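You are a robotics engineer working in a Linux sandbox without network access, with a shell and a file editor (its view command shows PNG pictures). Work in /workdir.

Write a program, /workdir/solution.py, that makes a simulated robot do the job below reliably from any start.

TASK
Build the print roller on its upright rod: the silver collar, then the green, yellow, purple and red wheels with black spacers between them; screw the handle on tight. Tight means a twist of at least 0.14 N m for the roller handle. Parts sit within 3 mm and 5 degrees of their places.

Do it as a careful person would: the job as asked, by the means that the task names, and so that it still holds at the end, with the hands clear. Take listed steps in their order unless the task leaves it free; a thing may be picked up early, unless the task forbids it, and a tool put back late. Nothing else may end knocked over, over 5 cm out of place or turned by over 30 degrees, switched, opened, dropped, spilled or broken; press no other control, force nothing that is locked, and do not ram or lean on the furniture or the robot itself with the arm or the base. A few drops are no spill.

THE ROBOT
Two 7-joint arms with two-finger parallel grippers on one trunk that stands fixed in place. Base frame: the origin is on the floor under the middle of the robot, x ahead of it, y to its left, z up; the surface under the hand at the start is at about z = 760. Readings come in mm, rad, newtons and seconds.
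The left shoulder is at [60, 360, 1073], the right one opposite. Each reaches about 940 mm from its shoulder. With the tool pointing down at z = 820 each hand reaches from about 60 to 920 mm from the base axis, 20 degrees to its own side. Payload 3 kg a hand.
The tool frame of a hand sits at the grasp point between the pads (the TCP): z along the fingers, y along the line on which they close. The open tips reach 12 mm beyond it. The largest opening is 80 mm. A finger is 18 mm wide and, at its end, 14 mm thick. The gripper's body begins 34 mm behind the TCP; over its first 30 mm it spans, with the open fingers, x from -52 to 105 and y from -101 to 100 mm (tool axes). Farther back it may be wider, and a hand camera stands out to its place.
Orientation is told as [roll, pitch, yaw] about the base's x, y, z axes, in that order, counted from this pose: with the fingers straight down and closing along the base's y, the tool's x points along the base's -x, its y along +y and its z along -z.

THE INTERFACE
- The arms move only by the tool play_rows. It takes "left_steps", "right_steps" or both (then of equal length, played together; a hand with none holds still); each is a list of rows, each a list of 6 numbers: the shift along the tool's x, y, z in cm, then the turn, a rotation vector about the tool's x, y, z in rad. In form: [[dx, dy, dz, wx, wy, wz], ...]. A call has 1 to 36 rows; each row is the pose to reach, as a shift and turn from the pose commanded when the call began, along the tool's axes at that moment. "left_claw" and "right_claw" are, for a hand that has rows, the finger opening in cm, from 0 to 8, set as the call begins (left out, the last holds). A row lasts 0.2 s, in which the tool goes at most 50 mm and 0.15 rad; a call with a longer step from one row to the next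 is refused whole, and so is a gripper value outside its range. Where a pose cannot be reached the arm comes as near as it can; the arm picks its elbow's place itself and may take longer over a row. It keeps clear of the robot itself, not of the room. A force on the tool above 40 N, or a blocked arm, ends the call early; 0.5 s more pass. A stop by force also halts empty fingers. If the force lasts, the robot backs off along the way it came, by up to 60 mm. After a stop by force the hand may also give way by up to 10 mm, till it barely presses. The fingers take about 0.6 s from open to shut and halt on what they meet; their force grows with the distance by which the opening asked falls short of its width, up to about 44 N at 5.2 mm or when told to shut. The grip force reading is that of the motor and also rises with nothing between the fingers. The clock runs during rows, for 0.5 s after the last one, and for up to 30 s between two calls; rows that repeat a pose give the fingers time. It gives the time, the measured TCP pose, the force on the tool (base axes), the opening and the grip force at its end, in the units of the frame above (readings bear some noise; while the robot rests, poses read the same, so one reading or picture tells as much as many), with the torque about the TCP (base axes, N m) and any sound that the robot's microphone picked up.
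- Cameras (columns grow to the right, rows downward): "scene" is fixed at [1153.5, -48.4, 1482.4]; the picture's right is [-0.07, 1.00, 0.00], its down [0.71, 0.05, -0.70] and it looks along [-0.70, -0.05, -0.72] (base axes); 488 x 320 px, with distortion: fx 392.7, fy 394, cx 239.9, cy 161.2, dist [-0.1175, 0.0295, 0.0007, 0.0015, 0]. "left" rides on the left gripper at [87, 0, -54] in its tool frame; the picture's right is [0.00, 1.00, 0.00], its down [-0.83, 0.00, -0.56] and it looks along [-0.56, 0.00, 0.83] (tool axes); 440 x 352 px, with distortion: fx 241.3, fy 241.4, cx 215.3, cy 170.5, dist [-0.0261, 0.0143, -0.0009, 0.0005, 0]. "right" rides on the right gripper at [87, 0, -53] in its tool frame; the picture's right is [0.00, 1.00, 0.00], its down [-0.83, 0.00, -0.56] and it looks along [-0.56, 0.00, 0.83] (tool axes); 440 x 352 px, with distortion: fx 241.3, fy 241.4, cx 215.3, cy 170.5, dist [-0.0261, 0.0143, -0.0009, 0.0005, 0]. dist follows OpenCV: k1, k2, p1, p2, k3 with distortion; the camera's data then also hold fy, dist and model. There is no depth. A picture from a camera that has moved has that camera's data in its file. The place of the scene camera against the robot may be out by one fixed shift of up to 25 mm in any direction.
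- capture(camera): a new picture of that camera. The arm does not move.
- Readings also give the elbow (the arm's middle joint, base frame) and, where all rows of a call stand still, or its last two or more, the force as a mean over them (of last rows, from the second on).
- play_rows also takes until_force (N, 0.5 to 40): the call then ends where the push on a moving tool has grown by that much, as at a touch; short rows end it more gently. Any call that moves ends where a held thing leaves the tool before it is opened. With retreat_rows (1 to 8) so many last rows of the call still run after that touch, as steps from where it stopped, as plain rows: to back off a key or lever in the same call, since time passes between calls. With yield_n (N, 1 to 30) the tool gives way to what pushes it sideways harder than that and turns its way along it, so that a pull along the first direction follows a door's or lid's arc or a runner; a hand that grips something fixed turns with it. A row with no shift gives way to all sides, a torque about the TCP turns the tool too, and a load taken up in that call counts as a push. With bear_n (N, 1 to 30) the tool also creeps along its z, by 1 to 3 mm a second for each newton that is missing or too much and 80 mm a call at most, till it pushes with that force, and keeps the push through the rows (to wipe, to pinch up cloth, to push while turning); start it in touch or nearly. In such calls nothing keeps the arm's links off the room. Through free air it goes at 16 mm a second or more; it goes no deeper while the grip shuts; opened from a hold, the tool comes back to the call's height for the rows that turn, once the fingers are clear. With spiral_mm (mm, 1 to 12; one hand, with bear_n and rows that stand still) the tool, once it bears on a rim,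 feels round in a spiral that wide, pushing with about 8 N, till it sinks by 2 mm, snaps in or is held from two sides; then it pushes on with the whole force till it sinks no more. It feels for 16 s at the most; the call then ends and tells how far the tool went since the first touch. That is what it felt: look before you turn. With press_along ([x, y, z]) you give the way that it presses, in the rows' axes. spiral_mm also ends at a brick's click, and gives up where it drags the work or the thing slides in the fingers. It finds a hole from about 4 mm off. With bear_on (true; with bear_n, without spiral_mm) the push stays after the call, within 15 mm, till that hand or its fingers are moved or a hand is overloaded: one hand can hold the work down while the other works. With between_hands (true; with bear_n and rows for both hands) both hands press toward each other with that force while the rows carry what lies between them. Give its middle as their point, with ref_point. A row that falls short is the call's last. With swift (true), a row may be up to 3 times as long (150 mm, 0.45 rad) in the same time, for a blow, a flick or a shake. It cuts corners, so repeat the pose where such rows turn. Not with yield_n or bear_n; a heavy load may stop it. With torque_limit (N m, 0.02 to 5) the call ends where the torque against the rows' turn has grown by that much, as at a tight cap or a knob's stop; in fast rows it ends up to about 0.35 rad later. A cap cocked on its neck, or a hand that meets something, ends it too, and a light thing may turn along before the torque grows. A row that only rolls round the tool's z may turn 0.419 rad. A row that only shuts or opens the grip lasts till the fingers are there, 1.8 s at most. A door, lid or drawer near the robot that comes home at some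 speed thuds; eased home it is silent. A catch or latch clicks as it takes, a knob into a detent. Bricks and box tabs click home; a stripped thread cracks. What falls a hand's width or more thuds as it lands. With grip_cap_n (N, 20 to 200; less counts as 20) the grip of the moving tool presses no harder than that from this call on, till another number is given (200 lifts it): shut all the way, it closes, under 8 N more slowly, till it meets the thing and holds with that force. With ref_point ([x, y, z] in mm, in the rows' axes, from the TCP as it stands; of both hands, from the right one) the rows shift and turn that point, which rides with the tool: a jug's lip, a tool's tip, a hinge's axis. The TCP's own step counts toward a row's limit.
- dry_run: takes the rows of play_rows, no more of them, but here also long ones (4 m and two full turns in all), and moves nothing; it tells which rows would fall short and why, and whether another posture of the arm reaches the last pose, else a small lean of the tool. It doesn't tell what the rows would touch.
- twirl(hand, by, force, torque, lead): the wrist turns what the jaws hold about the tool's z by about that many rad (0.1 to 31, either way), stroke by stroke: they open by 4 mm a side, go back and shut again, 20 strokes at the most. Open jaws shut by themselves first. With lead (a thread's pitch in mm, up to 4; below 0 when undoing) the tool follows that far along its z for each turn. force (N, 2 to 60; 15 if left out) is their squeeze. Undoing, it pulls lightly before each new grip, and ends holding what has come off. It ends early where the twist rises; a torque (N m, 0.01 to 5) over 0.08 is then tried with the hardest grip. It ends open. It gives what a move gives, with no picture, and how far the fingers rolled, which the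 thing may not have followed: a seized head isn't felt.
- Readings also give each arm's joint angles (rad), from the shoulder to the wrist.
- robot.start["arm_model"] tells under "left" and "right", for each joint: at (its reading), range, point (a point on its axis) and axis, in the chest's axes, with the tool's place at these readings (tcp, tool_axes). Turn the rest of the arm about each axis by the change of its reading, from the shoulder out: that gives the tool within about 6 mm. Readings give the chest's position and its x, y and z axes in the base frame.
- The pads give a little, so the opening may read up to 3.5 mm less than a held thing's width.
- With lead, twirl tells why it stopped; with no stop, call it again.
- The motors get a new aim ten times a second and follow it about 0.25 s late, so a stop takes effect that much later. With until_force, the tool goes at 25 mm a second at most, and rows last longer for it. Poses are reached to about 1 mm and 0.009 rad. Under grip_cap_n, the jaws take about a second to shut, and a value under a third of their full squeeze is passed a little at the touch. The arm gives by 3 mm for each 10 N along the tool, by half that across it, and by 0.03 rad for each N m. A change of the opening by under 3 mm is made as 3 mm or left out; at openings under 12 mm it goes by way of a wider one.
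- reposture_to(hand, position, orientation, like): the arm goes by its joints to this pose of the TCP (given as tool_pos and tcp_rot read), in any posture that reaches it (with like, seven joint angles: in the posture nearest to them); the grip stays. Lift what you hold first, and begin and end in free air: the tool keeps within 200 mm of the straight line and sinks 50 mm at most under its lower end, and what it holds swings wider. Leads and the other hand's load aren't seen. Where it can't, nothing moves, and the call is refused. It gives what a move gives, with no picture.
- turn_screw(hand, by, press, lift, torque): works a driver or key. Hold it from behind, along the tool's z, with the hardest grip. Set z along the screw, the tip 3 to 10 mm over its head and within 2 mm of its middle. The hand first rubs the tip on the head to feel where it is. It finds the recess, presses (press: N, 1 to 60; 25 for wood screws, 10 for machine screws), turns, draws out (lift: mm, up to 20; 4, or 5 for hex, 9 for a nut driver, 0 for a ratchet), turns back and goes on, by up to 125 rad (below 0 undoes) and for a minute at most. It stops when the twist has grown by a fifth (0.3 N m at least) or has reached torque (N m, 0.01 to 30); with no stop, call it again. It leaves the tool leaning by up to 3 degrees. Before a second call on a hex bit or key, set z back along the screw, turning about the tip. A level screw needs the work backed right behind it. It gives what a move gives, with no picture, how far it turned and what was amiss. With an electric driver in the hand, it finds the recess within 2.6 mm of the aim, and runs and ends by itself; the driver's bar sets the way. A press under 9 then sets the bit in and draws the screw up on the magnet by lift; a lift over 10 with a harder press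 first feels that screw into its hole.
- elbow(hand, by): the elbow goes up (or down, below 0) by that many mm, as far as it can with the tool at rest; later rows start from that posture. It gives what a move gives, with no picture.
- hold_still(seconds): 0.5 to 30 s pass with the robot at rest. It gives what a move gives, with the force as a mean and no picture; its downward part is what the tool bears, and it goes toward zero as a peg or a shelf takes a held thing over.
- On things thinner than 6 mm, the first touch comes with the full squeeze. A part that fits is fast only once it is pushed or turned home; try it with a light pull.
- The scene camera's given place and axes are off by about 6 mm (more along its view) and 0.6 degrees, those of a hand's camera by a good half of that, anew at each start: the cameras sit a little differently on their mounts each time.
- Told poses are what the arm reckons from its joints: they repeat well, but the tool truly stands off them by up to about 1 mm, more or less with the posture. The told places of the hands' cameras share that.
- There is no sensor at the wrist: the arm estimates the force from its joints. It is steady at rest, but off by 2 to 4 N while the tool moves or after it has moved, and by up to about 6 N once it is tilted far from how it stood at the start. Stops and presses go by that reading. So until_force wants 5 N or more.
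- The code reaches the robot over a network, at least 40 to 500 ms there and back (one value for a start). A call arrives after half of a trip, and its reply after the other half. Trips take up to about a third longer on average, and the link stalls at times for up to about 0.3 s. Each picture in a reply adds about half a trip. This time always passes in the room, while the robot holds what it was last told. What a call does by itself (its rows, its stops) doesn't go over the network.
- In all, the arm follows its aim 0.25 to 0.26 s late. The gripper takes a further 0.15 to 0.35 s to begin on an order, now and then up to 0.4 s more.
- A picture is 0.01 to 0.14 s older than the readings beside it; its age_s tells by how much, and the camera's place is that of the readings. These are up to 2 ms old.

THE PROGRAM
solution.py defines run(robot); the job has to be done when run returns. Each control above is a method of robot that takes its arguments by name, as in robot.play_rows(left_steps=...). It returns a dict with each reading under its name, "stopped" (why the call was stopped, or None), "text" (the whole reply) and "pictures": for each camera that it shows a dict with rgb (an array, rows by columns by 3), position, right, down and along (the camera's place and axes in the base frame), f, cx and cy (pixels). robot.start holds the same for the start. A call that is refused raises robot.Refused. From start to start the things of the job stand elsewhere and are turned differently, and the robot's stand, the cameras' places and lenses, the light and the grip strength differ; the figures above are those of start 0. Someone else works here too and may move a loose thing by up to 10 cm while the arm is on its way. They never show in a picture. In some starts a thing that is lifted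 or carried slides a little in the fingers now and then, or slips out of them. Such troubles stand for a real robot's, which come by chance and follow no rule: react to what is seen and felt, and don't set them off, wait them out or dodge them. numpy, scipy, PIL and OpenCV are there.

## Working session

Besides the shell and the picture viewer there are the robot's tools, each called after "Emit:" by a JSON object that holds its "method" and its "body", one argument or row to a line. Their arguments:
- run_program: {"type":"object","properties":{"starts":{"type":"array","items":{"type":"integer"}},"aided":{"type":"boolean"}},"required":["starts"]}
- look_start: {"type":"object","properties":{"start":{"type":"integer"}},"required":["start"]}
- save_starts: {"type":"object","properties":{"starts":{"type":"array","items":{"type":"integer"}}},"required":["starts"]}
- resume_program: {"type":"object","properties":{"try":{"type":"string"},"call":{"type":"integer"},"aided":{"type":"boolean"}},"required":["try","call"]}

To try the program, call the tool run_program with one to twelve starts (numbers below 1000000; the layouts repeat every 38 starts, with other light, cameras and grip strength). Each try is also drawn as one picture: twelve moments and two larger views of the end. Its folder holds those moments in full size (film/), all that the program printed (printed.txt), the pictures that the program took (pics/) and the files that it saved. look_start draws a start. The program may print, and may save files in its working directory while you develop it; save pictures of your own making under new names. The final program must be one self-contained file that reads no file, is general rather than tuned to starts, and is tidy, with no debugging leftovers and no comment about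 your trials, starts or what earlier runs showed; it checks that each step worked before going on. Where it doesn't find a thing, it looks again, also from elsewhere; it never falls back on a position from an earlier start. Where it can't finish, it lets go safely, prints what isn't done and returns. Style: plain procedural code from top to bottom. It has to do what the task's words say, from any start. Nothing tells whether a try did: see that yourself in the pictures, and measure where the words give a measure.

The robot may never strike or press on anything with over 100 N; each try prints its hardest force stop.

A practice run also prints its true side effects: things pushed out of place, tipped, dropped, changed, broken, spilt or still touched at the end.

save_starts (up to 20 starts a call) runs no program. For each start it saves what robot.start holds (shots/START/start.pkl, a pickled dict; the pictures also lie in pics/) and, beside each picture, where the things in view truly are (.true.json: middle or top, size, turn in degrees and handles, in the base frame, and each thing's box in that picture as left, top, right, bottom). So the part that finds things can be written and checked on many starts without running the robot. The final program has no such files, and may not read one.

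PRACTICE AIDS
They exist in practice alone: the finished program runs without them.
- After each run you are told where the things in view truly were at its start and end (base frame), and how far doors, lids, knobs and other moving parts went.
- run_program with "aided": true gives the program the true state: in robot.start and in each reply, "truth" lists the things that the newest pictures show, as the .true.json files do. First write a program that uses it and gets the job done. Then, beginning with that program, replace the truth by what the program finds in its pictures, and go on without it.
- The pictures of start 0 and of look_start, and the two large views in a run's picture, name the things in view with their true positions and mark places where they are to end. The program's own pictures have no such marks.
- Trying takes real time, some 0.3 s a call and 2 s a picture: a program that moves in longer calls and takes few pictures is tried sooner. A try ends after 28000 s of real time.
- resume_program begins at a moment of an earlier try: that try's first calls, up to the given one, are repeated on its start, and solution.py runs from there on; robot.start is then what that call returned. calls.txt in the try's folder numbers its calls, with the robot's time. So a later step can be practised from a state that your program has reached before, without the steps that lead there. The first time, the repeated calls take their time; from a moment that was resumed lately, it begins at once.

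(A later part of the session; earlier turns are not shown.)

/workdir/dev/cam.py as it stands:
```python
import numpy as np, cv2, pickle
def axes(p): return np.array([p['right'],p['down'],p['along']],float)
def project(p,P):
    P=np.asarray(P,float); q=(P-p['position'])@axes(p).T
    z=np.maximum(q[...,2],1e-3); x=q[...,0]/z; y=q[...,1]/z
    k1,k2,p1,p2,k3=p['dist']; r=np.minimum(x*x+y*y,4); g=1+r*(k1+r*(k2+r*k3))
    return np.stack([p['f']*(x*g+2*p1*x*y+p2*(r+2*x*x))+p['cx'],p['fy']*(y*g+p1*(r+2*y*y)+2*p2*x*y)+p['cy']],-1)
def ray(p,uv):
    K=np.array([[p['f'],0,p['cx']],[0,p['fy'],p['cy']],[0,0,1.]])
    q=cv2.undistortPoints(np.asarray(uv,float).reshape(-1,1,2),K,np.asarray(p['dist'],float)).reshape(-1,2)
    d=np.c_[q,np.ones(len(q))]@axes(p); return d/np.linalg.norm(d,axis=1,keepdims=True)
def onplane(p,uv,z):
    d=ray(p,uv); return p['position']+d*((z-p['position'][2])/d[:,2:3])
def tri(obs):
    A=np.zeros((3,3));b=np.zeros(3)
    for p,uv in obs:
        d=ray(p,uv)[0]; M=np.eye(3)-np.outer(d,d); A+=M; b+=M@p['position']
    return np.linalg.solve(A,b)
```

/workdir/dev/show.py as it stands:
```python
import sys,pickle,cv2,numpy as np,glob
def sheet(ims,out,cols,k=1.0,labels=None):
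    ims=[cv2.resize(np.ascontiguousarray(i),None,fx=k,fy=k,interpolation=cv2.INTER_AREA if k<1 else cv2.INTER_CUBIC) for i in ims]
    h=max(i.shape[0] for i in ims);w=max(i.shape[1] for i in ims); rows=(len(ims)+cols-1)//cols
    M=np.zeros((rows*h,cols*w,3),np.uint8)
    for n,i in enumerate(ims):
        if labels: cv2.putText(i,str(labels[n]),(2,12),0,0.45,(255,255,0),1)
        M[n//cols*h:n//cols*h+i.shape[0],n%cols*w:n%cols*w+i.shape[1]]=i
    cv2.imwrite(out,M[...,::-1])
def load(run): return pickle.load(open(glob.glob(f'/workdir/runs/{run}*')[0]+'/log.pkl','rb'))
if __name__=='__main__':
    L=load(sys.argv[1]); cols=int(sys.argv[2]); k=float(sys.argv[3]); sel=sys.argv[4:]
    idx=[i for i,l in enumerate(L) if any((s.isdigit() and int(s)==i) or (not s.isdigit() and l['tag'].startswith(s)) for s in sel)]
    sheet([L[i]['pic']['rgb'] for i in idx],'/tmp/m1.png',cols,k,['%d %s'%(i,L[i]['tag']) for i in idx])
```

Emit:
{"method": "run_program", "body": {
  "starts": [0,4,6,7,10,12,14,16,18,19,22,24],
  "aided": true
}}

```text
start 0: the program ran to its end; ended at 66 s after 34 calls; force stops 0; side effects: none; picture: runs/017_start0/film.png
truly, at the start (base frame, mm): collar middle [635.0, -295.0, 774.0], turned -90.0 degrees; print wheel middle [745.0, -300.0, 779.0], turned -90.0 degrees; spacer ring middle [663.0, -142.0, 774.0], turned 125.0 degrees; print wheel middle [751.0, 92.0, 779.0], turned -109.0 degrees; spacer ring middle [550.0, 27.0, 771.0], turned 133.0 degrees; print wheel middle [745.0, -210.0, 779.0], turned -90.0 degrees; spacer ring middle [714.0, 176.0, 774.0], turned -134.0 degrees; print wheel middle [754.0, -7.0, 779.0], turned 89.0 degrees; roller handle middle [574.0, -115.0, 782.0], turned 58.0 degrees; roller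 rod middle [745.0, -100.0, 870.0], turned -90.0 degrees; roller work board middle [675.0, -100.0, 782.0], turned -90.0 degrees; wide flat paintbrush middle [863.0, -220.0, 794.0], turned 65.0 degrees
truly, at the end (base frame, mm): collar middle [635.0, -295.0, 774.0], turned -90.0 degrees; print wheel middle [745.0, -300.0, 779.0], turned -90.0 degrees; spacer ring middle [663.0, -142.0, 774.0], turned 125.0 degrees; print wheel middle [751.0, 92.0, 779.0], turned -109.0 degrees; spacer ring middle [550.0, 27.0, 771.0], turned 133.0 degrees; print wheel middle [745.0, -210.0, 779.0], turned -90.0 degrees; spacer ring middle [714.0, 176.0, 774.0], turned -134.0 degrees; print wheel middle [754.0, -7.0, 779.0], turned 89.0 degrees; roller handle middle [574.0, -115.0, 782.0], turned 58.0 degrees; bottle cap middle [870.0, 100.0, 766.0], turned -90.0 degrees; blank drawing sheet middle [895.0, 285.0, 760.0], its own corners [[814.0, 384.0, 760.0], [829.0, 175.0, 760.0], [976.0, 185.0, 760.0], [962.0, 395.0, 760.0]], 100% lying open; roller rod middle [745.0, -100.0, 870.0], turned -90.0 degrees; roller work board middle [675.0, -100.0, 782.0], turned -90.0 degrees; grass painting middle [911.0, -101.0, 760.0], its own corners [[837.0, 3.0, 760.0], [840.0, -208.0, 760.0], [988.0, -205.0, 760.0], [987.0, 5.0, 760.0]], 100% lying open; violet paint jar middle [905.0, -117.0, 779.0], turned -98.0 degrees; mixing cup middle [882.0, -186.0, 775.0], turned -90.0 degrees
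collar True None
spacer True None
handle False None
red True None
spacer False None
spacer True None
real 45 s, cpu 1 s, 17 pictures

start 4: the program ran to its end; ended at 72 s after 37 calls; force stops 0; side effects: none; picture: runs/017_start4/film.png
truly, at the start (base frame, mm): collar middle [535.0, -195.0, 774.0], turned -90.0 degrees; print wheel middle [645.0, -200.0, 779.0], turned -90.0 degrees; spacer ring middle [556.0, -85.0, 774.0], turned -110.0 degrees; print wheel middle [629.0, 273.0, 779.0], turned -26.0 degrees; spacer ring middle [499.0, -261.0, 774.0], turned -167.0 degrees; print wheel middle [645.0, -110.0, 779.0], turned -90.0 degrees; spacer ring middle [518.0, 127.0, 774.0], turned -115.0 degrees; print wheel middle [641.0, 115.0, 779.0], turned -166.0 degrees; roller handle middle [551.0, -25.0, 784.0], turned 116.0 degrees; roller rod middle [645.0, 0.0, 870.0], turned -90.0 degrees; roller work board middle [575.0, 0.0, 782.0], turned -90.0 degrees; bottle cap middle [770.0, 200.0, 766.0], turned -90.0 degrees
truly, at the end (base frame, mm): collar middle [535.0, -195.0, 774.0], turned -90.0 degrees; print wheel middle [645.0, -200.0, 779.0], turned -90.0 degrees; spacer ring middle [556.0, -85.0, 774.0], turned -110.0 degrees; print wheel middle [629.0, 273.0, 779.0], turned -26.0 degrees; spacer ring middle [499.0, -261.0, 774.0], turned -167.0 degrees; print wheel middle [645.0, -110.0, 779.0], turned -90.0 degrees; spacer ring middle [518.0, 127.0, 774.0], turned -115.0 degrees; print wheel middle [641.0, 115.0, 779.0], turned -166.0 degrees; roller handle middle [551.0, -25.0, 784.0], turned 116.0 degrees; roller work board middle [575.0, 0.0, 782.0], turned -90.0 degrees; roller rod middle [645.0, 0.0, 870.0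], turned -90.0 degrees; bottle cap middle [770.0, 200.0, 766.0], turned -90.0 degrees; violet paint jar middle [805.0, -17.0, 779.0], turned -98.0 degrees; grass painting middle [811.0, 0.0, 760.0], its own corners [[737.0, 103.0, 760.0], [740.0, -108.0, 760.0], [888.0, -104.0, 760.0], [887.0, 105.0, 760.0]], 100% lying open; paint jar lid middle [840.0, 215.0, 765.0], turned -70.0 degrees; mixing cup middle [782.0, -86.0, 775.0], turned -90.0 degrees
spacer True None
collar True None
purple True None
spacer True None
handle False None
spacer True None
real 50 s, cpu 1 s, 17 pictures

start 6: the program ran to its end; ended at 80 s after 37 calls; force stops 0; side effects: none; picture: runs/017_start6/film.png
truly, at the start (base frame, mm): collar middle [570.0, -294.0, 774.0], turned 127.0 degrees; print wheel middle [695.0, -300.0, 779.0], turned -90.0 degrees; spacer ring middle [551.0, 113.0, 774.0], turned -26.0 degrees; print wheel middle [679.0, 151.0, 779.0], turned -104.0 degrees; spacer ring middle [586.0, -163.0, 774.0], turned 141.0 degrees; print wheel middle [677.0, -214.0, 779.0], turned -35.0 degrees; spacer ring middle [610.0, 89.0, 774.0], turned 83.0 degrees; print wheel middle [674.0, 10.0, 779.0], turned -94.0 degrees; roller handle middle [598.0, -30.0, 784.0], turned 50.0 degrees; bottle cap middle [820.0, 100.0, 766.0], turned -90.0 degrees; roller rod middle [695.0, -100.0, 870.0], turned -90.0 degrees; blank drawing sheet middle [845.0, 285.0, 760.0], its own corners [[764.0, 384.0, 760.0], [779.0, 175.0, 760.0], [926.0, 185.0, 760.0], [912.0, 395.0, 760.0]], 100% lying open; paint jar lid middle [890.0, 115.0, 765.0], turned -70.0 degrees; roller work board middle [625.0, -100.0, 782.0], turned -90.0 degrees
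truly, at the end (base frame, mm): collar middle [570.0, -294.0, 774.0], turned 127.0 degrees; print wheel middle [695.0, -300.0, 779.0], turned -90.0 degrees; spacer ring middle [551.0, 113.0, 774.0], turned -26.0 degrees; print wheel middle [679.0, 151.0, 779.0], turned -104.0 degrees; spacer ring middle [586.0, -163.0, 774.0], turned 141.0 degrees; print wheel middle [677.0, -214.0, 779.0], turned -35.0 degrees; spacer ring middle [610.0, 89.0, 774.0], turned 83.0 degrees; print wheel middle [674.0, 10.0, 779.0], turned -94.0 degrees; roller handle middle [598.0, -30.0, 784.0], turned 50.0 degrees; roller work board middle [625.0, -100.0, 782.0], turned -90.0 degrees; roller rod middle [695.0, -100.0, 870.0], turned -90.0 degrees; bottle cap middle [820.0, 100.0, 766.0], turned -90.0 degrees; paint jar lid middle [890.0, 115.0, 765.0], turned -70.0 degrees; blank drawing sheet middle [845.0, 285.0, 760.0], its own corners [[764.0, 384.0, 760.0], [779.0, 175.0, 760.0], [926.0, 185.0, 760.0], [912.0, 395.0, 760.0]], 100% lying open; grass painting middle [861.0, -101.0, 760.0], its own corners [[787.0, 3.0, 760.0], [790.0, -208.0, 760.0], [938.0, -205.0, 760.0], [937.0, 5.0, 760.0]], 100% lying open; violet paint jar middle [855.0, -117.0, 779.0], turned -98.0 degrees
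collar True None
spacer True None
handle False None
red True None
spacer True None
spacer True None
real 54 s, cpu 1 s, 17 pictures

start 7: the program ran to its end; ended at 61 s after 34 calls; force stops 0; side effects: none; picture: runs/017_start7/film.png
truly, at the start (base frame, mm): collar middle [535.0, -145.0, 774.0], turned -90.0 degrees; print wheel middle [645.0, -150.0, 779.0], turned -90.0 degrees; spacer ring middle [544.0, 140.0, 774.0], turned 67.0 degrees; print wheel middle [629.0, 283.0, 779.0], turned -122.0 degrees; spacer ring middle [599.0, -222.0, 774.0], turned -176.0 degrees; print wheel middle [645.0, -60.0, 779.0], turned -90.0 degrees; spacer ring middle [496.0, 17.0, 774.0], turned 110.0 degrees; print wheel middle [620.0, 165.0, 779.0], turned -45.0 degrees; roller handle middle [678.0, -219.0, 783.0], turned -17.0 degrees; roller rod middle [645.0, 50.0, 870.0], turned -90.0 degrees; bottle cap middle [770.0, 250.0, 766.0], turned -90.0 degrees; roller work board middle [575.0, 50.0, 782.0], turned -90.0 degrees; violet paint jar middle [805.0, 33.0, 779.0], turned -98.0 degrees; grass painting middle [811.0, 49.0, 760.0], its own corners [[737.0, 153.0, 760.0], [740.0, -58.0, 760.0], [888.0, -55.0, 760.0], [887.0, 155.0, 760.0]], 100% lying open; paint jar lid middle [840.0, 265.0, 765.0], turned -70.0 degrees; wide flat paintbrush middle [763.0, -70.0, 794.0], turned 65.0 degrees
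truly, at the end (base frame, mm): collar middle [535.0, -145.0, 774.0], turned -90.0 degrees; print wheel middle [645.0, -150.0, 779.0], turned -90.0 degrees; spacer ring middle [544.0, 140.0, 774.0], turned 67.0 degrees; print wheel middle [629.0, 283.0, 779.0], turned -122.0 degrees; spacer ring middle [599.0, -222.0, 774.0], turned -176.0 degrees; print wheel middle [645.0, -60.0, 779.0], turned -90.0 degrees; spacer ring middle [496.0, 17.0, 774.0], turned 110.0 degrees; print wheel middle [620.0, 165.0, 779.0], turned -45.0 degrees; roller handle middle [678.0, -219.0, 783.0], turned -17.0 degrees; roller rod middle [645.0, 50.0, 870.0], turned -90.0 degrees; roller work board middle [575.0, 50.0, 782.0], turned -90.0 degrees; bottle cap middle [770.0, 250.0, 766.0], turned -90.0 degrees; violet paint jar middle [805.0, 33.0, 779.0], turned -98.0 degrees; grass painting middle [811.0, 49.0, 760.0], its own corners [[737.0, 153.0, 760.0], [740.0, -58.0, 760.0], [888.0, -55.0, 760.0], [887.0, 155.0, 760.0]], 100% lying open; paint jar lid middle [840.0, 265.0, 765.0], turned -70.0 degrees; mixing cup middle [782.0, -36.0, 775.0], turned -90.0 degrees
spacer True None
handle False None
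collar True None
spacer True None
spacer True None
red True None
real 43 s, cpu 1 s, 17 pictures

start 10: the program ran to its end; ended at 78 s after 34 calls; force stops 0; side effects: none; picture: runs/017_start10/film.png
truly, at the start (base frame, mm): collar middle [585.0, -295.0, 774.0], turned -90.0 degrees; print wheel middle [695.0, -300.0, 779.0], turned -90.0 degrees; spacer ring middle [608.0, -68.0, 774.0], turned -150.0 degrees; print wheel middle [680.0, 178.0, 779.0], turned 30.0 degrees; spacer ring middle [689.0, -388.0, 771.0], turned 70.0 degrees; print wheel middle [695.0, -210.0, 779.0], turned -90.0 degrees; spacer ring middle [583.0, 168.0, 774.0], turned -137.0 degrees; print wheel middle [701.0, 28.0, 779.0], turned 18.0 degrees; roller handle middle [555.0, -140.0, 784.0], turned 94.0 degrees; roller rod middle [695.0, -100.0, 870.0], turned -90.0 degrees; roller work board middle [625.0, -100.0, 782.0], turned -90.0 degrees; bottle cap middle [820.0, 100.0, 766.0], turned -90.0 degrees
truly, at the end (base frame, mm): collar middle [585.0, -295.0, 774.0], turned -90.0 degrees; print wheel middle [695.0, -300.0, 779.0], turned -90.0 degrees; spacer ring middle [608.0, -68.0, 774.0], turned -150.0 degrees; print wheel middle [680.0, 178.0, 779.0], turned 30.0 degrees; spacer ring middle [689.0, -388.0, 771.0], turned 70.0 degrees; print wheel middle [695.0, -210.0, 779.0], turned -90.0 degrees; spacer ring middle [583.0, 168.0, 774.0], turned -137.0 degrees; print wheel middle [701.0, 28.0, 779.0], turned 18.0 degrees; roller handle middle [555.0, -140.0, 784.0], turned 94.0 degrees; bottle cap middle [820.0, 100.0, 766.0], turned -90.0 degrees; roller work board middle [625.0, -100.0, 782.0], turned -90.0 degrees; roller rod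 middle [695.0, -100.0, 870.0], turned -90.0 degrees; blank drawing sheet middle [845.0, 285.0, 760.0], its own corners [[764.0, 384.0, 760.0], [779.0, 175.0, 760.0], [926.0, 185.0, 760.0], [912.0, 395.0, 760.0]], 100% lying open; paint jar lid middle [890.0, 115.0, 765.0], turned -70.0 degrees; paint jar lid middle [965.0, 85.0, 794.0], turned -80.0 degrees; grass painting middle [861.0, -101.0, 760.0], its own corners [[787.0, 3.0, 760.0], [790.0, -208.0, 760.0], [938.0, -205.0, 760.0], [937.0, 5.0, 760.0]], 100% lying open
spacer False None
collar True None
handle False None
spacer True None
red True None
spacer True None
real 52 s, cpu 1 s, 17 pictures

start 12: the program ran to its end; ended at 78 s after 37 calls; force stops 0; side effects: none; picture: runs/017_start12/film.png
truly, at the start (base frame, mm): collar middle [485.0, -145.0, 774.0], turned -90.0 degrees; print wheel middle [595.0, -150.0, 779.0], turned -90.0 degrees; spacer ring middle [501.0, 126.0, 774.0], turned -15.0 degrees; print wheel middle [601.0, 302.0, 779.0], turned 85.0 degrees; spacer ring middle [422.0, -191.0, 774.0], turned 30.0 degrees; print wheel middle [595.0, -60.0, 779.0], turned -90.0 degrees; spacer ring middle [435.0, 220.0, 774.0], turned -55.0 degrees; print wheel middle [596.0, 190.0, 779.0], turned 151.0 degrees; roller handle middle [422.0, -135.0, 782.0], turned -87.0 degrees; roller rod middle [595.0, 50.0, 870.0], turned -90.0 degrees; bottle cap middle [720.0, 250.0, 766.0], turned -90.0 degrees; roller work board middle [525.0, 50.0, 782.0], turned -90.0 degrees; paint jar lid middle [790.0, 265.0, 765.0], turned -70.0 degrees; violet paint jar middle [755.0, 33.0, 779.0], turned -98.0 degrees; grass painting middle [761.0, 50.0, 760.0], its own corners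 [[687.0, 153.0, 760.0], [690.0, -58.0, 760.0], [838.0, -54.0, 760.0], [837.0, 155.0, 760.0]], 100% lying open; paint jar lid middle [865.0, 235.0, 794.0], turned -80.0 degrees
truly, at the end (base frame, mm): collar middle [485.0, -145.0, 774.0], turned -90.0 degrees; print wheel middle [595.0, -150.0, 779.0], turned -90.0 degrees; spacer ring middle [501.0, 126.0, 774.0], turned -15.0 degrees; print wheel middle [601.0, 302.0, 779.0], turned 85.0 degrees; print wheel middle [595.0, -60.0, 779.0], turned -90.0 degrees; spacer ring middle [435.0, 220.0, 774.0], turned -55.0 degrees; print wheel middle [596.0, 190.0, 779.0], turned 151.0 degrees; roller handle middle [422.0, -135.0, 782.0], turned -87.0 degrees; roller work board middle [525.0, 50.0, 782.0], turned -90.0 degrees; roller rod middle [595.0, 50.0, 870.0], turned -90.0 degrees; bottle cap middle [720.0, 250.0, 766.0], turned -90.0 degrees; pen drawer middle [604.0, 430.0, 656.0], slid to 0.0 (shut 0.0, open 320.0); paint jar lid middle [790.0, 265.0, 765.0], turned -70.0 degrees; violet paint jar middle [755.0, 33.0, 779.0], turned -98.0 degrees; grass painting middle [761.0, 50.0, 760.0], its own corners [[687.0, 153.0, 760.0], [690.0, -58.0, 760.0], [838.0, -54.0, 760.0], [837.0, 155.0, 760.0]], 100% lying open; blank drawing sheet middle [745.0, 435.0, 760.0], its own corners [[664.0, 535.0, 760.0], [679.0, 325.0, 760.0], [826.0, 335.0, 760.0], [811.0, 545.0, 760.0]], 100% lying open
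truly, parts that move: pen drawer slides from 0 (shut) to 320 (open) mm: 0 at the start, 0 to 0 on the way, 0 at the end
spacer True fell short
collar True None
handle False None
spacer True None
red True None
spacer True None
real 53 s, cpu 1 s, 17 pictures

start 14: the program ran to its end; ended at 65 s after 34 calls; force stops 0; side effects: none; picture: runs/017_start14/film.png
truly, at the start (base frame, mm): collar middle [585.0, -145.0, 774.0], turned -90.0 degrees; print wheel middle [695.0, -150.0, 779.0], turned -90.0 degrees; spacer ring middle [561.0, -41.0, 774.0], turned -103.0 degrees; print wheel middle [690.0, 250.0, 779.0], turned -90.0 degrees; spacer ring middle [527.0, 93.0, 774.0], turned 176.0 degrees; print wheel middle [713.0, -51.0, 779.0], turned -89.0 degrees; spacer ring middle [747.0, 104.0, 772.0], turned 88.0 degrees; print wheel middle [685.0, 160.0, 779.0], turned -90.0 degrees; roller handle middle [576.0, 13.0, 784.0], turned -145.0 degrees; roller rod middle [695.0, 50.0, 870.0], turned -90.0 degrees; roller work board middle [625.0, 50.0, 782.0], turned -90.0 degrees; wide flat paintbrush middle [813.0, -70.0, 794.0], turned 65.0 degrees; spare mixing cup middle [860.0, -255.0, 775.0], turned -50.0 degrees
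truly, at the end (base frame, mm): collar middle [630.0, -200.0, 774.0], turned -100.0 degrees; print wheel middle [695.0, -150.0, 779.0], turned -90.0 degrees; spacer ring middle [561.0, -41.0, 774.0], turned -103.0 degrees; print wheel middle [690.0, 250.0, 779.0], turned -90.0 degrees; spacer ring middle [527.0, 93.0, 774.0], turned 176.0 degrees; print wheel middle [713.0, -51.0, 779.0], turned -89.0 degrees; spacer ring middle [747.0, 104.0, 772.0], turned 88.0 degrees; print wheel middle [685.0, 160.0, 779.0], turned -90.0 degrees; roller handle middle [578.0, 10.0, 784.0], turned -67.0 degrees; roller rod middle [695.0, 50.0, 870.0], turned -90.0 degrees; roller work board middle [625.0, 50.0, 782.0], turned -90.0 degrees; violet paint jar middle [855.0, 33.0, 779.0], turned -98.0 degrees; wide flat paintbrush middle [813.0, -70.0, 794.0], turned 65.0 degrees; grass painting middle [861.0, 49.0, 760.0], its own corners [[787.0, 153.0, 760.0], [790.0, -58.0, 760.0], [938.0, -55.0, 760.0], [937.0, 155.0, 760.0]], 100% lying open; bottle cap middle [820.0, 250.0, 766.0], turned -90.0 degrees; mixing cup middle [832.0, -36.0, 775.0], turned -90.0 degrees
collar True None
purple True None
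spacer True None
handle False None
spacer True None
spacer False None
real 45 s, cpu 1 s, 17 pictures

start 16: the program ran to its end; ended at 82 s after 36 calls; force stops 0; side effects: none; picture: runs/017_start16/film.png
truly, at the start (base frame, mm): collar middle [534.0, -125.0, 774.0], turned 82.0 degrees; print wheel middle [645.0, -150.0, 779.0], turned -90.0 degrees; spacer ring middle [482.0, 71.0, 774.0], turned 28.0 degrees; print wheel middle [623.0, 321.0, 779.0], turned -41.0 degrees; spacer ring middle [461.0, -87.0, 774.0], turned 160.0 degrees; print wheel middle [643.0, -50.0, 779.0], turned -54.0 degrees; spacer ring middle [569.0, 100.0, 774.0], turned -175.0 degrees; print wheel middle [645.0, 117.0, 779.0], turned -177.0 degrees; roller handle middle [515.0, -204.0, 782.0], turned 74.0 degrees; roller rod middle [645.0, 50.0, 870.0], turned -90.0 degrees; spare mixing cup middle [810.0, -255.0, 775.0], turned -50.0 degrees; wide flat paintbrush middle [763.0, -70.0, 794.0], turned 65.0 degrees; roller work board middle [575.0, 50.0, 782.0], turned -90.0 degrees; bottle cap middle [770.0, 250.0, 766.0], turned -90.0 degrees; round paintbrush middle [822.0, -350.0, 771.0], turned 0.0 degrees; fine liner brush middle [821.0, -390.0, 770.0], turned 0.0 degrees
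truly, at the end (base frame, mm): collar middle [534.0, -125.0, 774.0], turned 82.0 degrees; print wheel middle [645.0, -150.0, 779.0], turned -90.0 degrees; spacer ring middle [482.0, 71.0, 774.0], turned 28.0 degrees; print wheel middle [623.0, 321.0, 779.0], turned -41.0 degrees; spacer ring middle [461.0, -87.0, 774.0], turned 160.0 degrees; print wheel middle [643.0, -50.0, 779.0], turned -54.0 degrees; spacer ring middle [569.0, 100.0, 774.0], turned -175.0 degrees; print wheel middle [645.0, 117.0, 779.0], turned -177.0 degrees; roller handle middle [515.0, -204.0, 782.0], turned 74.0 degrees; roller rod middle [645.0, 50.0, 870.0], turned -90.0 degrees; roller work board middle [575.0, 50.0, 782.0], turned -90.0 degrees; violet paint jar middle [805.0, 33.0, 779.0], turned -98.0 degrees; bottle cap middle [770.0, 250.0, 766.0], turned -90.0 degrees; grass painting middle [811.0, 50.0, 760.0], its own corners [[737.0, 153.0, 760.0], [740.0, -58.0, 760.0], [888.0, -54.0, 760.0], [887.0, 155.0, 760.0]], 100% lying open; mixing cup middle [782.0, -36.0, 775.0], turned -90.0 degrees; wide flat paintbrush middle [763.0, -70.0, 794.0], turned 65.0 degrees
handle False None
collar True None
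spacer True None
spacer True None
spacer True None
red True None
real 54 s, cpu 1 s, 17 pictures

start 18: the program ran to its end; ended at 61 s after 33 calls; force stops 0; side effects: none; picture: runs/017_start18/film.png
truly, at the start (base frame, mm): collar middle [585.0, -295.0, 774.0], turned -90.0 degrees; print wheel middle [695.0, -300.0, 779.0], turned -90.0 degrees; spacer ring middle [754.0, -253.0, 770.0], turned 37.0 degrees; print wheel middle [690.0, 192.0, 776.0], turned 166.0 degrees; spacer ring middle [578.0, -132.0, 774.0], turned -72.0 degrees; print wheel middle [695.0, -210.0, 779.0], turned -90.0 degrees; spacer ring middle [558.0, -11.0, 774.0], turned 5.0 degrees; print wheel middle [698.0, -7.0, 779.0], turned -179.0 degrees; roller handle middle [716.0, -508.0, 775.0], turned 79.0 degrees
truly, at the end (base frame, mm): collar middle [585.0, -295.0, 774.0], turned -90.0 degrees; print wheel middle [695.0, -300.0, 779.0], turned -90.0 degrees; spacer ring middle [754.0, -253.0, 770.0], turned 37.0 degrees; print wheel middle [690.0, 192.0, 776.0], turned 166.0 degrees; spacer ring middle [578.0, -132.0, 774.0], turned -72.0 degrees; print wheel middle [695.0, -210.0, 779.0], turned -90.0 degrees; spacer ring middle [558.0, -11.0, 774.0], turned 5.0 degrees; print wheel middle [698.0, -7.0, 779.0], turned -179.0 degrees; roller handle middle [716.0, -508.0, 775.0], turned 79.0 degrees; roller rod middle [695.0, -100.0, 870.0], turned -90.0 degrees; roller work board middle [625.0, -100.0, 782.0], turned -90.0 degrees; bottle cap middle [820.0, 100.0, 766.0], turned -90.0 degrees; violet paint jar middle [855.0, -117.0, 779.0], turned -98.0 degrees; grass painting middle [861.0, -100.0, 760.0], its own corners [[787.0, 3.0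, 760.0], [790.0, -208.0, 760.0], [938.0, -204.0, 760.0], [937.0, 5.0, 760.0]], 100% lying open; mixing cup middle [832.0, -186.0, 775.0], turned -90.0 degrees; paint jar lid middle [890.0, 115.0, 765.0], turned -70.0 degrees
handle False None
collar True None
spacer False None
spacer True None
spacer True None
red True None
real 42 s, cpu 1 s, 17 pictures

start 19: the program ran to its end; ended at 64 s after 34 calls; force stops 0; side effects: none; picture: runs/017_start19/film.png
truly, at the start (base frame, mm): collar middle [607.0, -243.0, 774.0], turned 24.0 degrees; print wheel middle [693.0, -228.0, 779.0], turned -45.0 degrees; spacer ring middle [511.0, 117.0, 774.0], turned -111.0 degrees; print wheel middle [709.0, 239.0, 777.0], turned -104.0 degrees; spacer ring middle [524.0, -18.0, 774.0], turned 165.0 degrees; print wheel middle [702.0, -141.0, 779.0], turned -160.0 degrees; spacer ring middle [752.0, 43.0, 770.0], turned -69.0 degrees; print wheel middle [685.0, 60.0, 779.0], turned -90.0 degrees; roller handle middle [510.0, -228.0, 782.0], turned 67.0 degrees; roller rod middle [695.0, -50.0, 870.0], turned -90.0 degrees; wide flat paintbrush middle [813.0, -170.0, 794.0], turned 65.0 degrees; roller work board middle [625.0, -50.0, 782.0], turned -90.0 degrees; spare mixing cup middle [860.0, -355.0, 775.0], turned -50.0 degrees; bottle cap middle [820.0, 150.0, 766.0], turned -90.0 degrees; mixing cup middle [832.0, -136.0, 775.0], turned -90.0 degrees; round paintbrush middle [872.0, -450.0, 771.0], turned 0.0 degrees
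truly, at the end (base frame, mm): collar middle [607.0, -243.0, 774.0], turned 24.0 degrees; print wheel middle [693.0, -228.0, 779.0], turned -45.0 degrees; spacer ring middle [511.0, 117.0, 774.0], turned -111.0 degrees; print wheel middle [709.0, 239.0, 777.0], turned -104.0 degrees; spacer ring middle [524.0, -18.0, 774.0], turned 165.0 degrees; print wheel middle [702.0, -141.0, 779.0], turned -160.0 degrees; spacer ring middle [752.0, 43.0, 770.0], turned -69.0 degrees; print wheel middle [685.0, 60.0, 779.0], turned -90.0 degrees; roller handle middle [510.0, -228.0, 782.0], turned 67.0 degrees; roller work board middle [625.0, -50.0, 782.0], turned -90.0 degrees; roller rod middle [695.0, -50.0, 870.0], turned -90.0 degrees; bottle cap middle [820.0, 150.0, 766.0], turned -90.0 degrees; paint jar lid middle [890.0, 165.0, 765.0], turned -70.0 degrees; violet paint jar middle [855.0, -67.0, 779.0], turned -98.0 degrees; grass painting middle [861.0, -51.0, 760.0], its own corners [[787.0, 53.0, 760.0], [790.0, -158.0, 760.0], [938.0, -155.0, 760.0], [937.0, 55.0, 760.0]], 100% lying open; blank drawing sheet middle [845.0, 335.0, 760.0], its own corners [[764.0, 434.0, 760.0], [779.0, 225.0, 760.0], [926.0, 235.0, 760.0], [912.0, 445.0, 760.0]], 100% lying open
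collar True None
green True None
handle False None
spacer True None
spacer False None
spacer True None
real 44 s, cpu 1 s, 17 pictures

start 22: the program ran to its end; ended at 75 s after 34 calls; force stops 0; side effects: none; picture: runs/017_start22/film.png
truly, at the start (base frame, mm): collar middle [535.0, -195.0, 774.0], turned -90.0 degrees; print wheel middle [645.0, -200.0, 779.0], turned -90.0 degrees; spacer ring middle [535.0, 45.0, 774.0], turned -74.0 degrees; print wheel middle [640.0, 200.0, 779.0], turned -90.0 degrees; spacer ring middle [467.0, 82.0, 774.0], turned -127.0 degrees; print wheel middle [645.0, -110.0, 779.0], turned -90.0 degrees; spacer ring middle [696.0, -51.0, 773.0], turned -63.0 degrees; print wheel middle [635.0, 110.0, 779.0], turned -90.0 degrees; roller handle middle [499.0, -52.0, 784.0], turned -41.0 degrees; roller rod middle [645.0, 0.0, 870.0], turned -90.0 degrees; wide flat paintbrush middle [763.0, -120.0, 794.0], turned 65.0 degrees; roller work board middle [575.0, 0.0, 782.0], turned -90.0 degrees; spare mixing cup middle [810.0, -305.0, 775.0], turned -50.0 degrees
truly, at the end (base frame, mm): collar middle [535.0, -195.0, 774.0], turned -90.0 degrees; print wheel middle [645.0, -200.0, 779.0], turned -90.0 degrees; spacer ring middle [584.0, 63.0, 774.0], turned -77.0 degrees; print wheel middle [640.0, 200.0, 779.0], turned -90.0 degrees; spacer ring middle [467.0, 82.0, 774.0], turned -127.0 degrees; print wheel middle [645.0, -110.0, 779.0], turned -90.0 degrees; spacer ring middle [696.0, -51.0, 773.0], turned -63.0 degrees; print wheel middle [635.0, 110.0, 779.0], turned -90.0 degrees; roller handle middle [501.0, -49.0, 784.0], turned 36.0 degrees; roller work board middle [575.0,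 0.0, 782.0], turned -90.0 degrees; roller rod middle [645.0, 0.0, 870.0], turned -90.0 degrees; bottle cap middle [770.0, 200.0, 766.0], turned -90.0 degrees; violet paint jar middle [805.0, -17.0, 779.0], turned -98.0 degrees; wide flat paintbrush middle [763.0, -120.0, 794.0], turned 65.0 degrees; mixing cup middle [782.0, -86.0, 775.0], turned -90.0 degrees; grass painting middle [811.0, 0.0, 760.0], its own corners [[737.0, 103.0, 760.0], [740.0, -108.0, 760.0], [888.0, -104.0, 760.0], [887.0, 105.0, 760.0]], 100% lying open
collar True None
purple True None
handle False None
spacer False None
spacer True None
spacer True None
real 50 s, cpu 1 s, 17 pictures

start 24: the program ran to its end; ended at 72 s after 35 calls; force stops 0; side effects: none; picture: runs/017_start24/film.png
truly, at the start (base frame, mm): collar middle [585.0, -95.0, 774.0], turned -90.0 degrees; print wheel middle [695.0, -100.0, 779.0], turned -90.0 degrees; spacer ring middle [563.0, -1.0, 774.0], turned -112.0 degrees; print wheel middle [704.0, 312.0, 779.0], turned -54.0 degrees; spacer ring middle [626.0, 27.0, 774.0], turned -15.0 degrees; print wheel middle [709.0, 3.0, 779.0], turned -55.0 degrees; spacer ring middle [597.0, 179.0, 774.0], turned -36.0 degrees; print wheel middle [685.0, 210.0, 779.0], turned -90.0 degrees; roller handle middle [577.0, 84.0, 784.0], turned -67.0 degrees; roller rod middle [695.0, 100.0, 870.0], turned -90.0 degrees; roller work board middle [625.0, 100.0, 782.0], turned -90.0 degrees; wide flat paintbrush middle [813.0, -20.0, 794.0], turned 65.0 degrees; spare mixing cup middle [860.0, -205.0, 775.0], turned -50.0 degrees
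truly, at the end (base frame, mm): collar middle [585.0, -95.0, 774.0], turned -90.0 degrees; print wheel middle [695.0, -100.0, 779.0], turned -90.0 degrees; spacer ring middle [563.0, -1.0, 774.0], turned -112.0 degrees; print wheel middle [704.0, 312.0, 779.0], turned -54.0 degrees; spacer ring middle [626.0, 27.0, 774.0], turned -15.0 degrees; print wheel middle [709.0, 3.0, 779.0], turned -55.0 degrees; spacer ring middle [597.0, 179.0, 774.0], turned -36.0 degrees; print wheel middle [685.0, 210.0, 779.0], turned -90.0 degrees; roller handle middle [577.0, 84.0, 784.0], turned -67.0 degrees; roller rod middle [695.0, 100.0, 870.0], turned -90.0 degrees; roller work board middle [625.0, 100.0, 782.0], turned -90.0 degrees; bottle cap middle [820.0, 300.0, 766.0], turned -90.0 degrees; violet paint jar middle [855.0, 83.0, 779.0], turned -98.0 degrees; grass painting middle [861.0, 99.0, 760.0], its own corners [[787.0, 203.0, 760.0], [790.0, -8.0, 760.0], [938.0, -5.0, 760.0], [937.0, 205.0, 760.0]], 100% lying open; mixing cup middle [832.0, 14.0, 775.0], turned -90.0 degrees; wide flat paintbrush middle [813.0, -20.0, 794.0], turned 65.0 degrees
collar True None
spacer True None
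spacer True None
handle False None
spacer True None
red True None
real 48 s, cpu 1 s, 17 pictures
```

```bash
cd /workdir; cat > dev/data.py <<'EOF'
import pickle,glob,re,numpy as np,sys
sys.path.insert(0,'/workdir'); sys.path.insert(0,'/workdir/dev')
from show import sheet
def logs(*pre):
    out={}
    for p in pre:
        for d in sorted(glob.glob(f'/workdir/runs/{p}_start*'),key=lambda d:int(d.split('start')[-1])):
            try: out[int(d.split('start')[-1])]=pickle.load(open(d+'/log.pkl','rb'))
            except FileNotFoundError: pass
    return out
EOF
python3 - <<'EOF'
import sys; sys.path.insert(0,'dev')
from data import *
D=logs('016','017')
ims=[];lab=[]
for s,L in D.items():
    lows=[l for l in L if l['tag']=='low']
    ims.append(lows[2]['pic']['rgb']); lab.append(s)
sheet(ims,'/tmp/m1.png',4,1.0,lab)
EOF
```

```text
(no output)
```

View /tmp/m1.png

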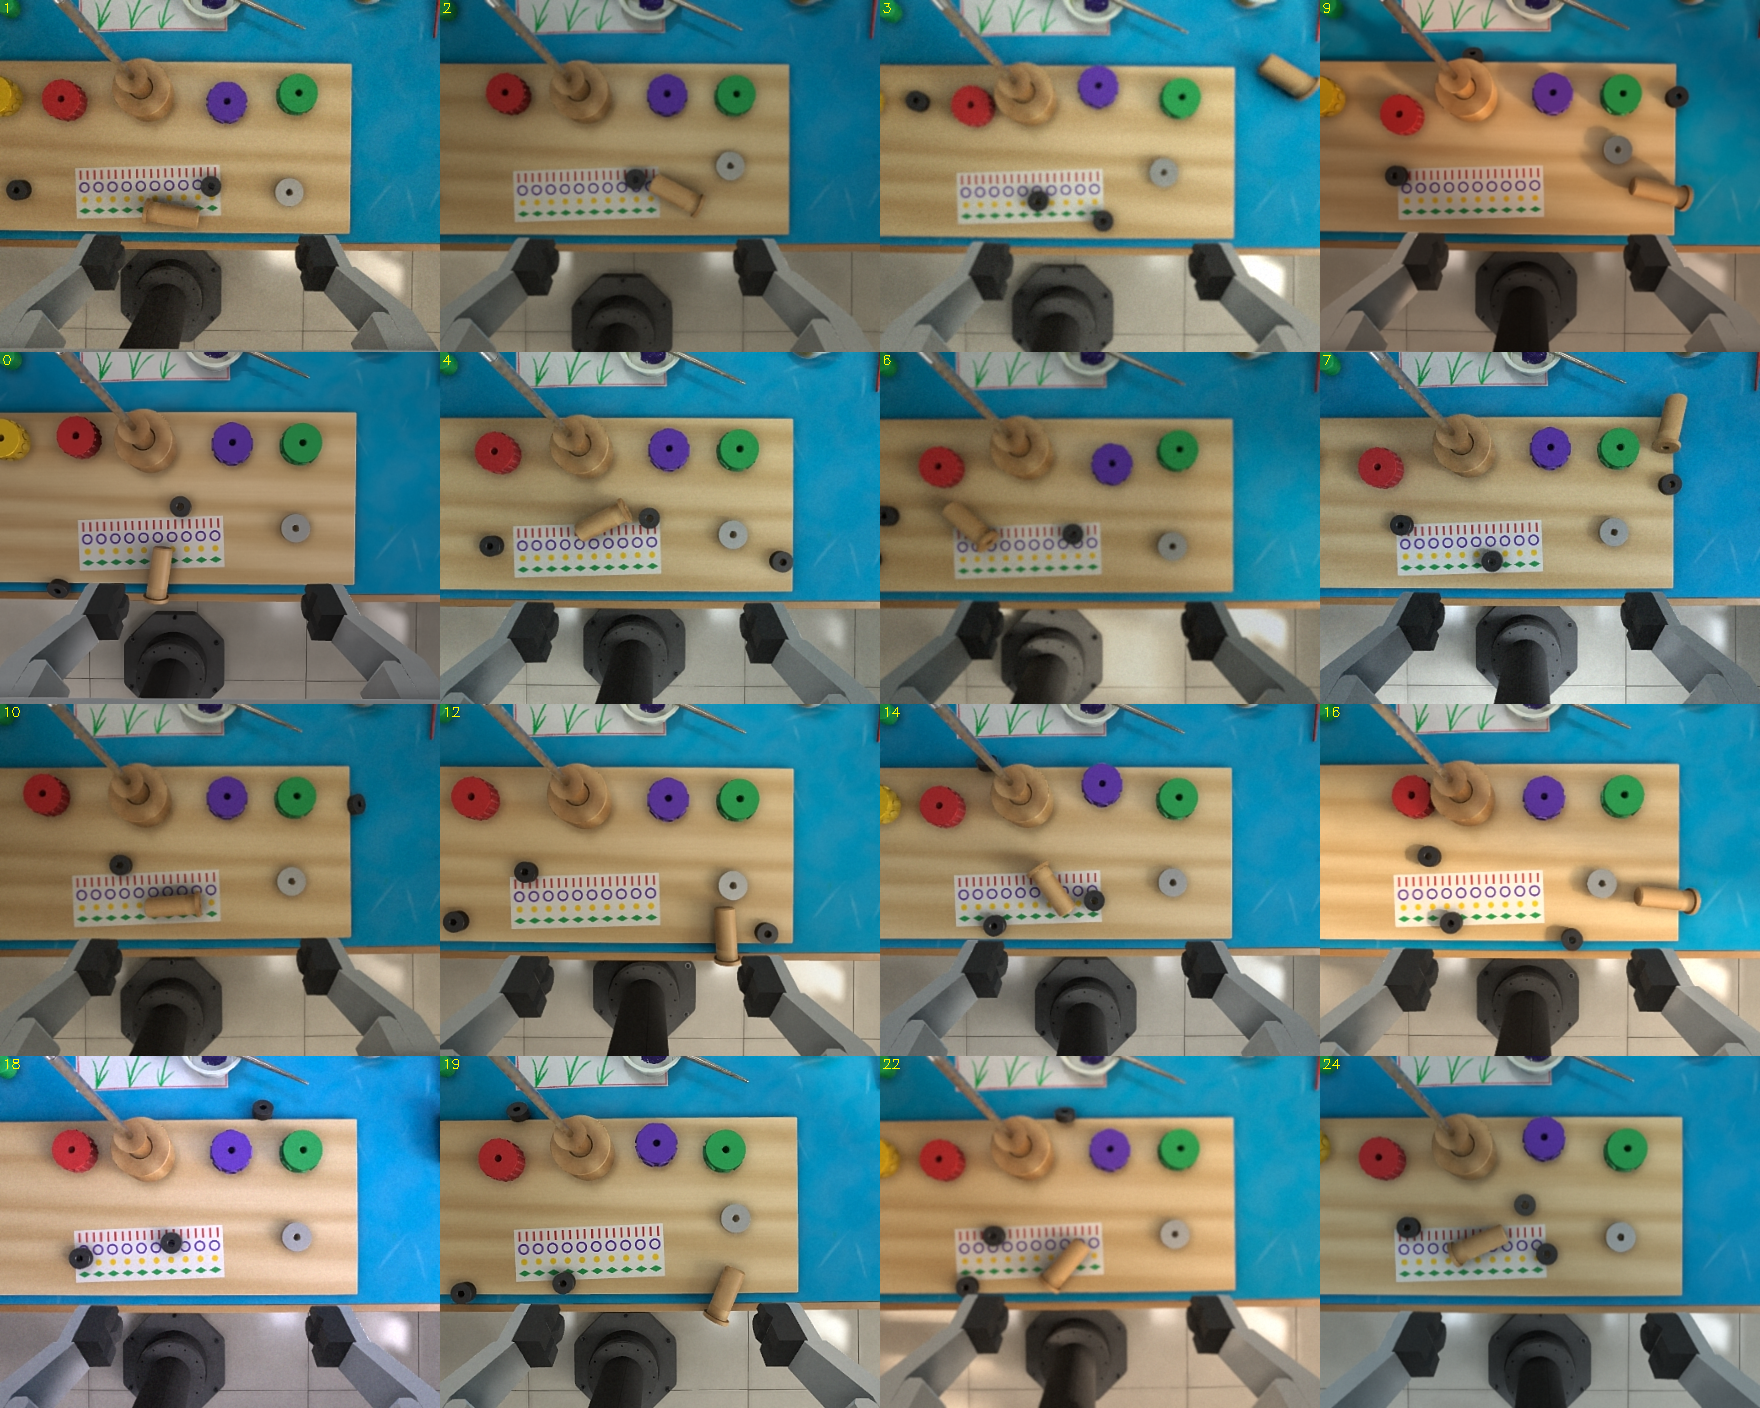

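```bash
cd /workdir; cat >> dev/data.py <<'EOF'
def parts_of(truth):
    out=[]; W=sorted([t for t in truth if t['name']=='print wheel'],key=lambda t:t['centre'][1])
    for t in truth:
        k={'collar':'collar','spacer ring':'spacer','roller handle':'handle','print wheel':'wheel'}.get(t['name'])
        if k: out.append((k,np.array(t['centre']),t['tilt']))
    return out
def rod_of(L):
    return next(np.array(t['centre']) for l in L for t in l['truth'] or [] if t['name']=='roller rod')
def layout(L):
    P=[]
    for l in L:
        if l['tag'] in('high','low'):
            for p in parts_of(l['truth']):
                if all(q[0]!=p[0] or np.linalg.norm(q[1]-p[1])>12 for q in P): P.append(p)
    W=sorted([p for p in P if p[0]=='wheel'],key=lambda p:p[1][1])
    return [p for p in P if p[0]!='wheel']+[(k,*p[1:]) for k,p in zip(['green','purple','red','yellow'],W)]
EOF
python3 - <<'EOF'
import sys; sys.path.insert(0,'dev')
from data import *
from cam import *
import collections
D=logs('016','017'); S=collections.defaultdict(list)
for s,L in D.items():
    rod=rod_of(L); P=layout(L)
    for l in L:
        if l['tag'] not in('low',) and not l['tag'].startswith('pre'): continue
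        p=l['pic']; im=p['rgb'].astype(float)
        def col(X):
            uv=project(p,X).round().astype(int); ok=(uv[:,0]>=0)&(uv[:,0]<440)&(uv[:,1]>=0)&(uv[:,1]<352)&~((uv[:,1]>225)&(abs(uv[:,0]-220)>55))
            return np.median(im[uv[ok,1],uv[ok,0]],0) if ok.mean()>0.9 or ok.sum()>200 else None
        g=np.mgrid[-180:45:5,-275:275:5].reshape(2,-1).T
        b=col(np.c_[rod[:2]+g,np.full(len(g),769)])
        if b is not None: S['board',l['tag'][:3]].append(b)
        g=np.r_[np.mgrid[-180:45:4,-360:-290:4].reshape(2,-1).T,np.mgrid[-180:45:4,290:360:4].reshape(2,-1).T]
        b=col(np.c_[rod[:2]+g,np.full(len(g),760)])
        if b is not None: S['mat',l['tag'][:3]].append(b)
        a=np.linspace(0,6.28,30)
        for k,c,t in P:
            if not any(np.linalg.norm(c-q[1])<6 for q in parts_of(l['truth'])): continue
            r={'spacer':9,'collar':12,'handle':5}.get(k,15)
            v=col(c+np.c_[r*np.cos(a),r*np.sin(a),np.full(30,5 if r<13 else 10)])
            if v is not None: S[k,l['tag'][:3]].append(v)
import cv2
for k in sorted(S):
    v=np.array(S[k]); h=cv2.cvtColor(v[None].astype(np.float32)/255,cv2.COLOR_RGB2HSV)[0]; h[:,0]=(h[:,0]+30)%360-30
    print(k,len(v),'H',np.percentile(h[:,0],[0,5,50,95,100]).round(),'S',np.percentile(h[:,1],[0,5,50,95,100]).round(2),'V',np.percentile(h[:,2],[0,5,50,95,100]).round(2))
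ims=[[l for l in L if l['tag']=='high'][i]['pic']['rgb'][215:,:] for s,L in D.items() if s in(1,9,7) for i in (0,)]
sheet(ims,'/tmp/m1.png',1,3.0)
EOF
```

```text
('board', 'low') 64 H [26. 31. 37. 42. 44.] S [0.27 0.31 0.4  0.48 0.5 ] V [0.48 0.51 0.61 0.8  0.85]
('board', 'pre') 94 H [18. 27. 36. 42. 47.] S [0.27 0.3  0.4  0.51 0.56] V [0.36 0.49 0.6  0.79 0.84]
('collar', 'low') 37 H [ 27.  30.  55. 203. 245.] S [0.   0.02 0.07 0.16 0.17] V [0.43 0.49 0.6  0.81 0.85]
('collar', 'pre') 31 H [ 15.  24.  63. 229. 241.] S [0.02 0.02 0.09 0.18 0.24] V [0.29 0.32 0.49 0.89 1.  ]
('green', 'low') 33 H [133. 135. 139. 144. 147.] S [0.68 0.69 0.71 0.73 0.73] V [0.46 0.47 0.55 0.65 0.68]
('green', 'pre') 22 H [134. 136. 139. 146. 147.] S [0.62 0.67 0.71 0.73 0.74] V [0.44 0.44 0.56 0.67 0.73]
('handle', 'low') 31 H [28. 29. 34. 37. 38.] S [0.35 0.4  0.49 0.57 0.58] V [0.39 0.49 0.64 0.87 0.96]
('handle', 'pre') 38 H [26. 29. 33. 37. 38.] S [0.35 0.39 0.49 0.55 0.59] V [0.46 0.49 0.61 0.88 0.9 ]
('mat', 'low') 64 H [183. 191. 194. 199. 201.] S [0.88 0.89 0.92 0.94 0.96] V [0.43 0.44 0.57 0.74 0.94]
('mat', 'pre') 40 H [190. 191. 195. 200. 201.] S [0.86 0.88 0.91 0.96 0.96] V [0.36 0.44 0.65 0.92 1.  ]
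('purple', 'low') 48 H [256. 257. 261. 266. 272.] S [0.62 0.63 0.65 0.67 0.7 ] V [0.44 0.47 0.56 0.65 0.83]
('purple', 'pre') 20 H [257. 257. 261. 266. 267.] S [0.61 0.63 0.65 0.68 0.69] V [0.45 0.48 0.59 0.83 0.88]
('red', 'low') 48 H [-4. -2. -0.  2.  2.] S [0.7  0.72 0.75 0.78 0.81] V [0.42 0.46 0.56 0.7  0.74]
('red', 'pre') 25 H [-4. -2. -1.  1.  2.] S [0.72 0.72 0.75 0.78 0.78] V [0.38 0.4  0.55 0.68 0.73]
('spacer', 'low') 112 H [-15.  17.  60. 240. 310.] S [0.01 0.03 0.09 0.25 0.55] V [0.13 0.15 0.19 0.28 0.36]
('spacer', 'pre') 87 H [-30.   0.  48. 240. 254.] S [0.   0.01 0.08 0.18 0.28] V [0.11 0.12 0.17 0.24 0.41]
('yellow', 'low') 32 H [42. 44. 46. 50. 50.] S [0.82 0.82 0.87 0.9  0.91] V [0.51 0.54 0.66 0.76 0.81]
('yellow', 'pre') 10 H [42. 42. 45. 48. 48.] S [0.79 0.83 0.88 0.9  0.91] V [0.55 0.57 0.62 0.72 0.76]
```

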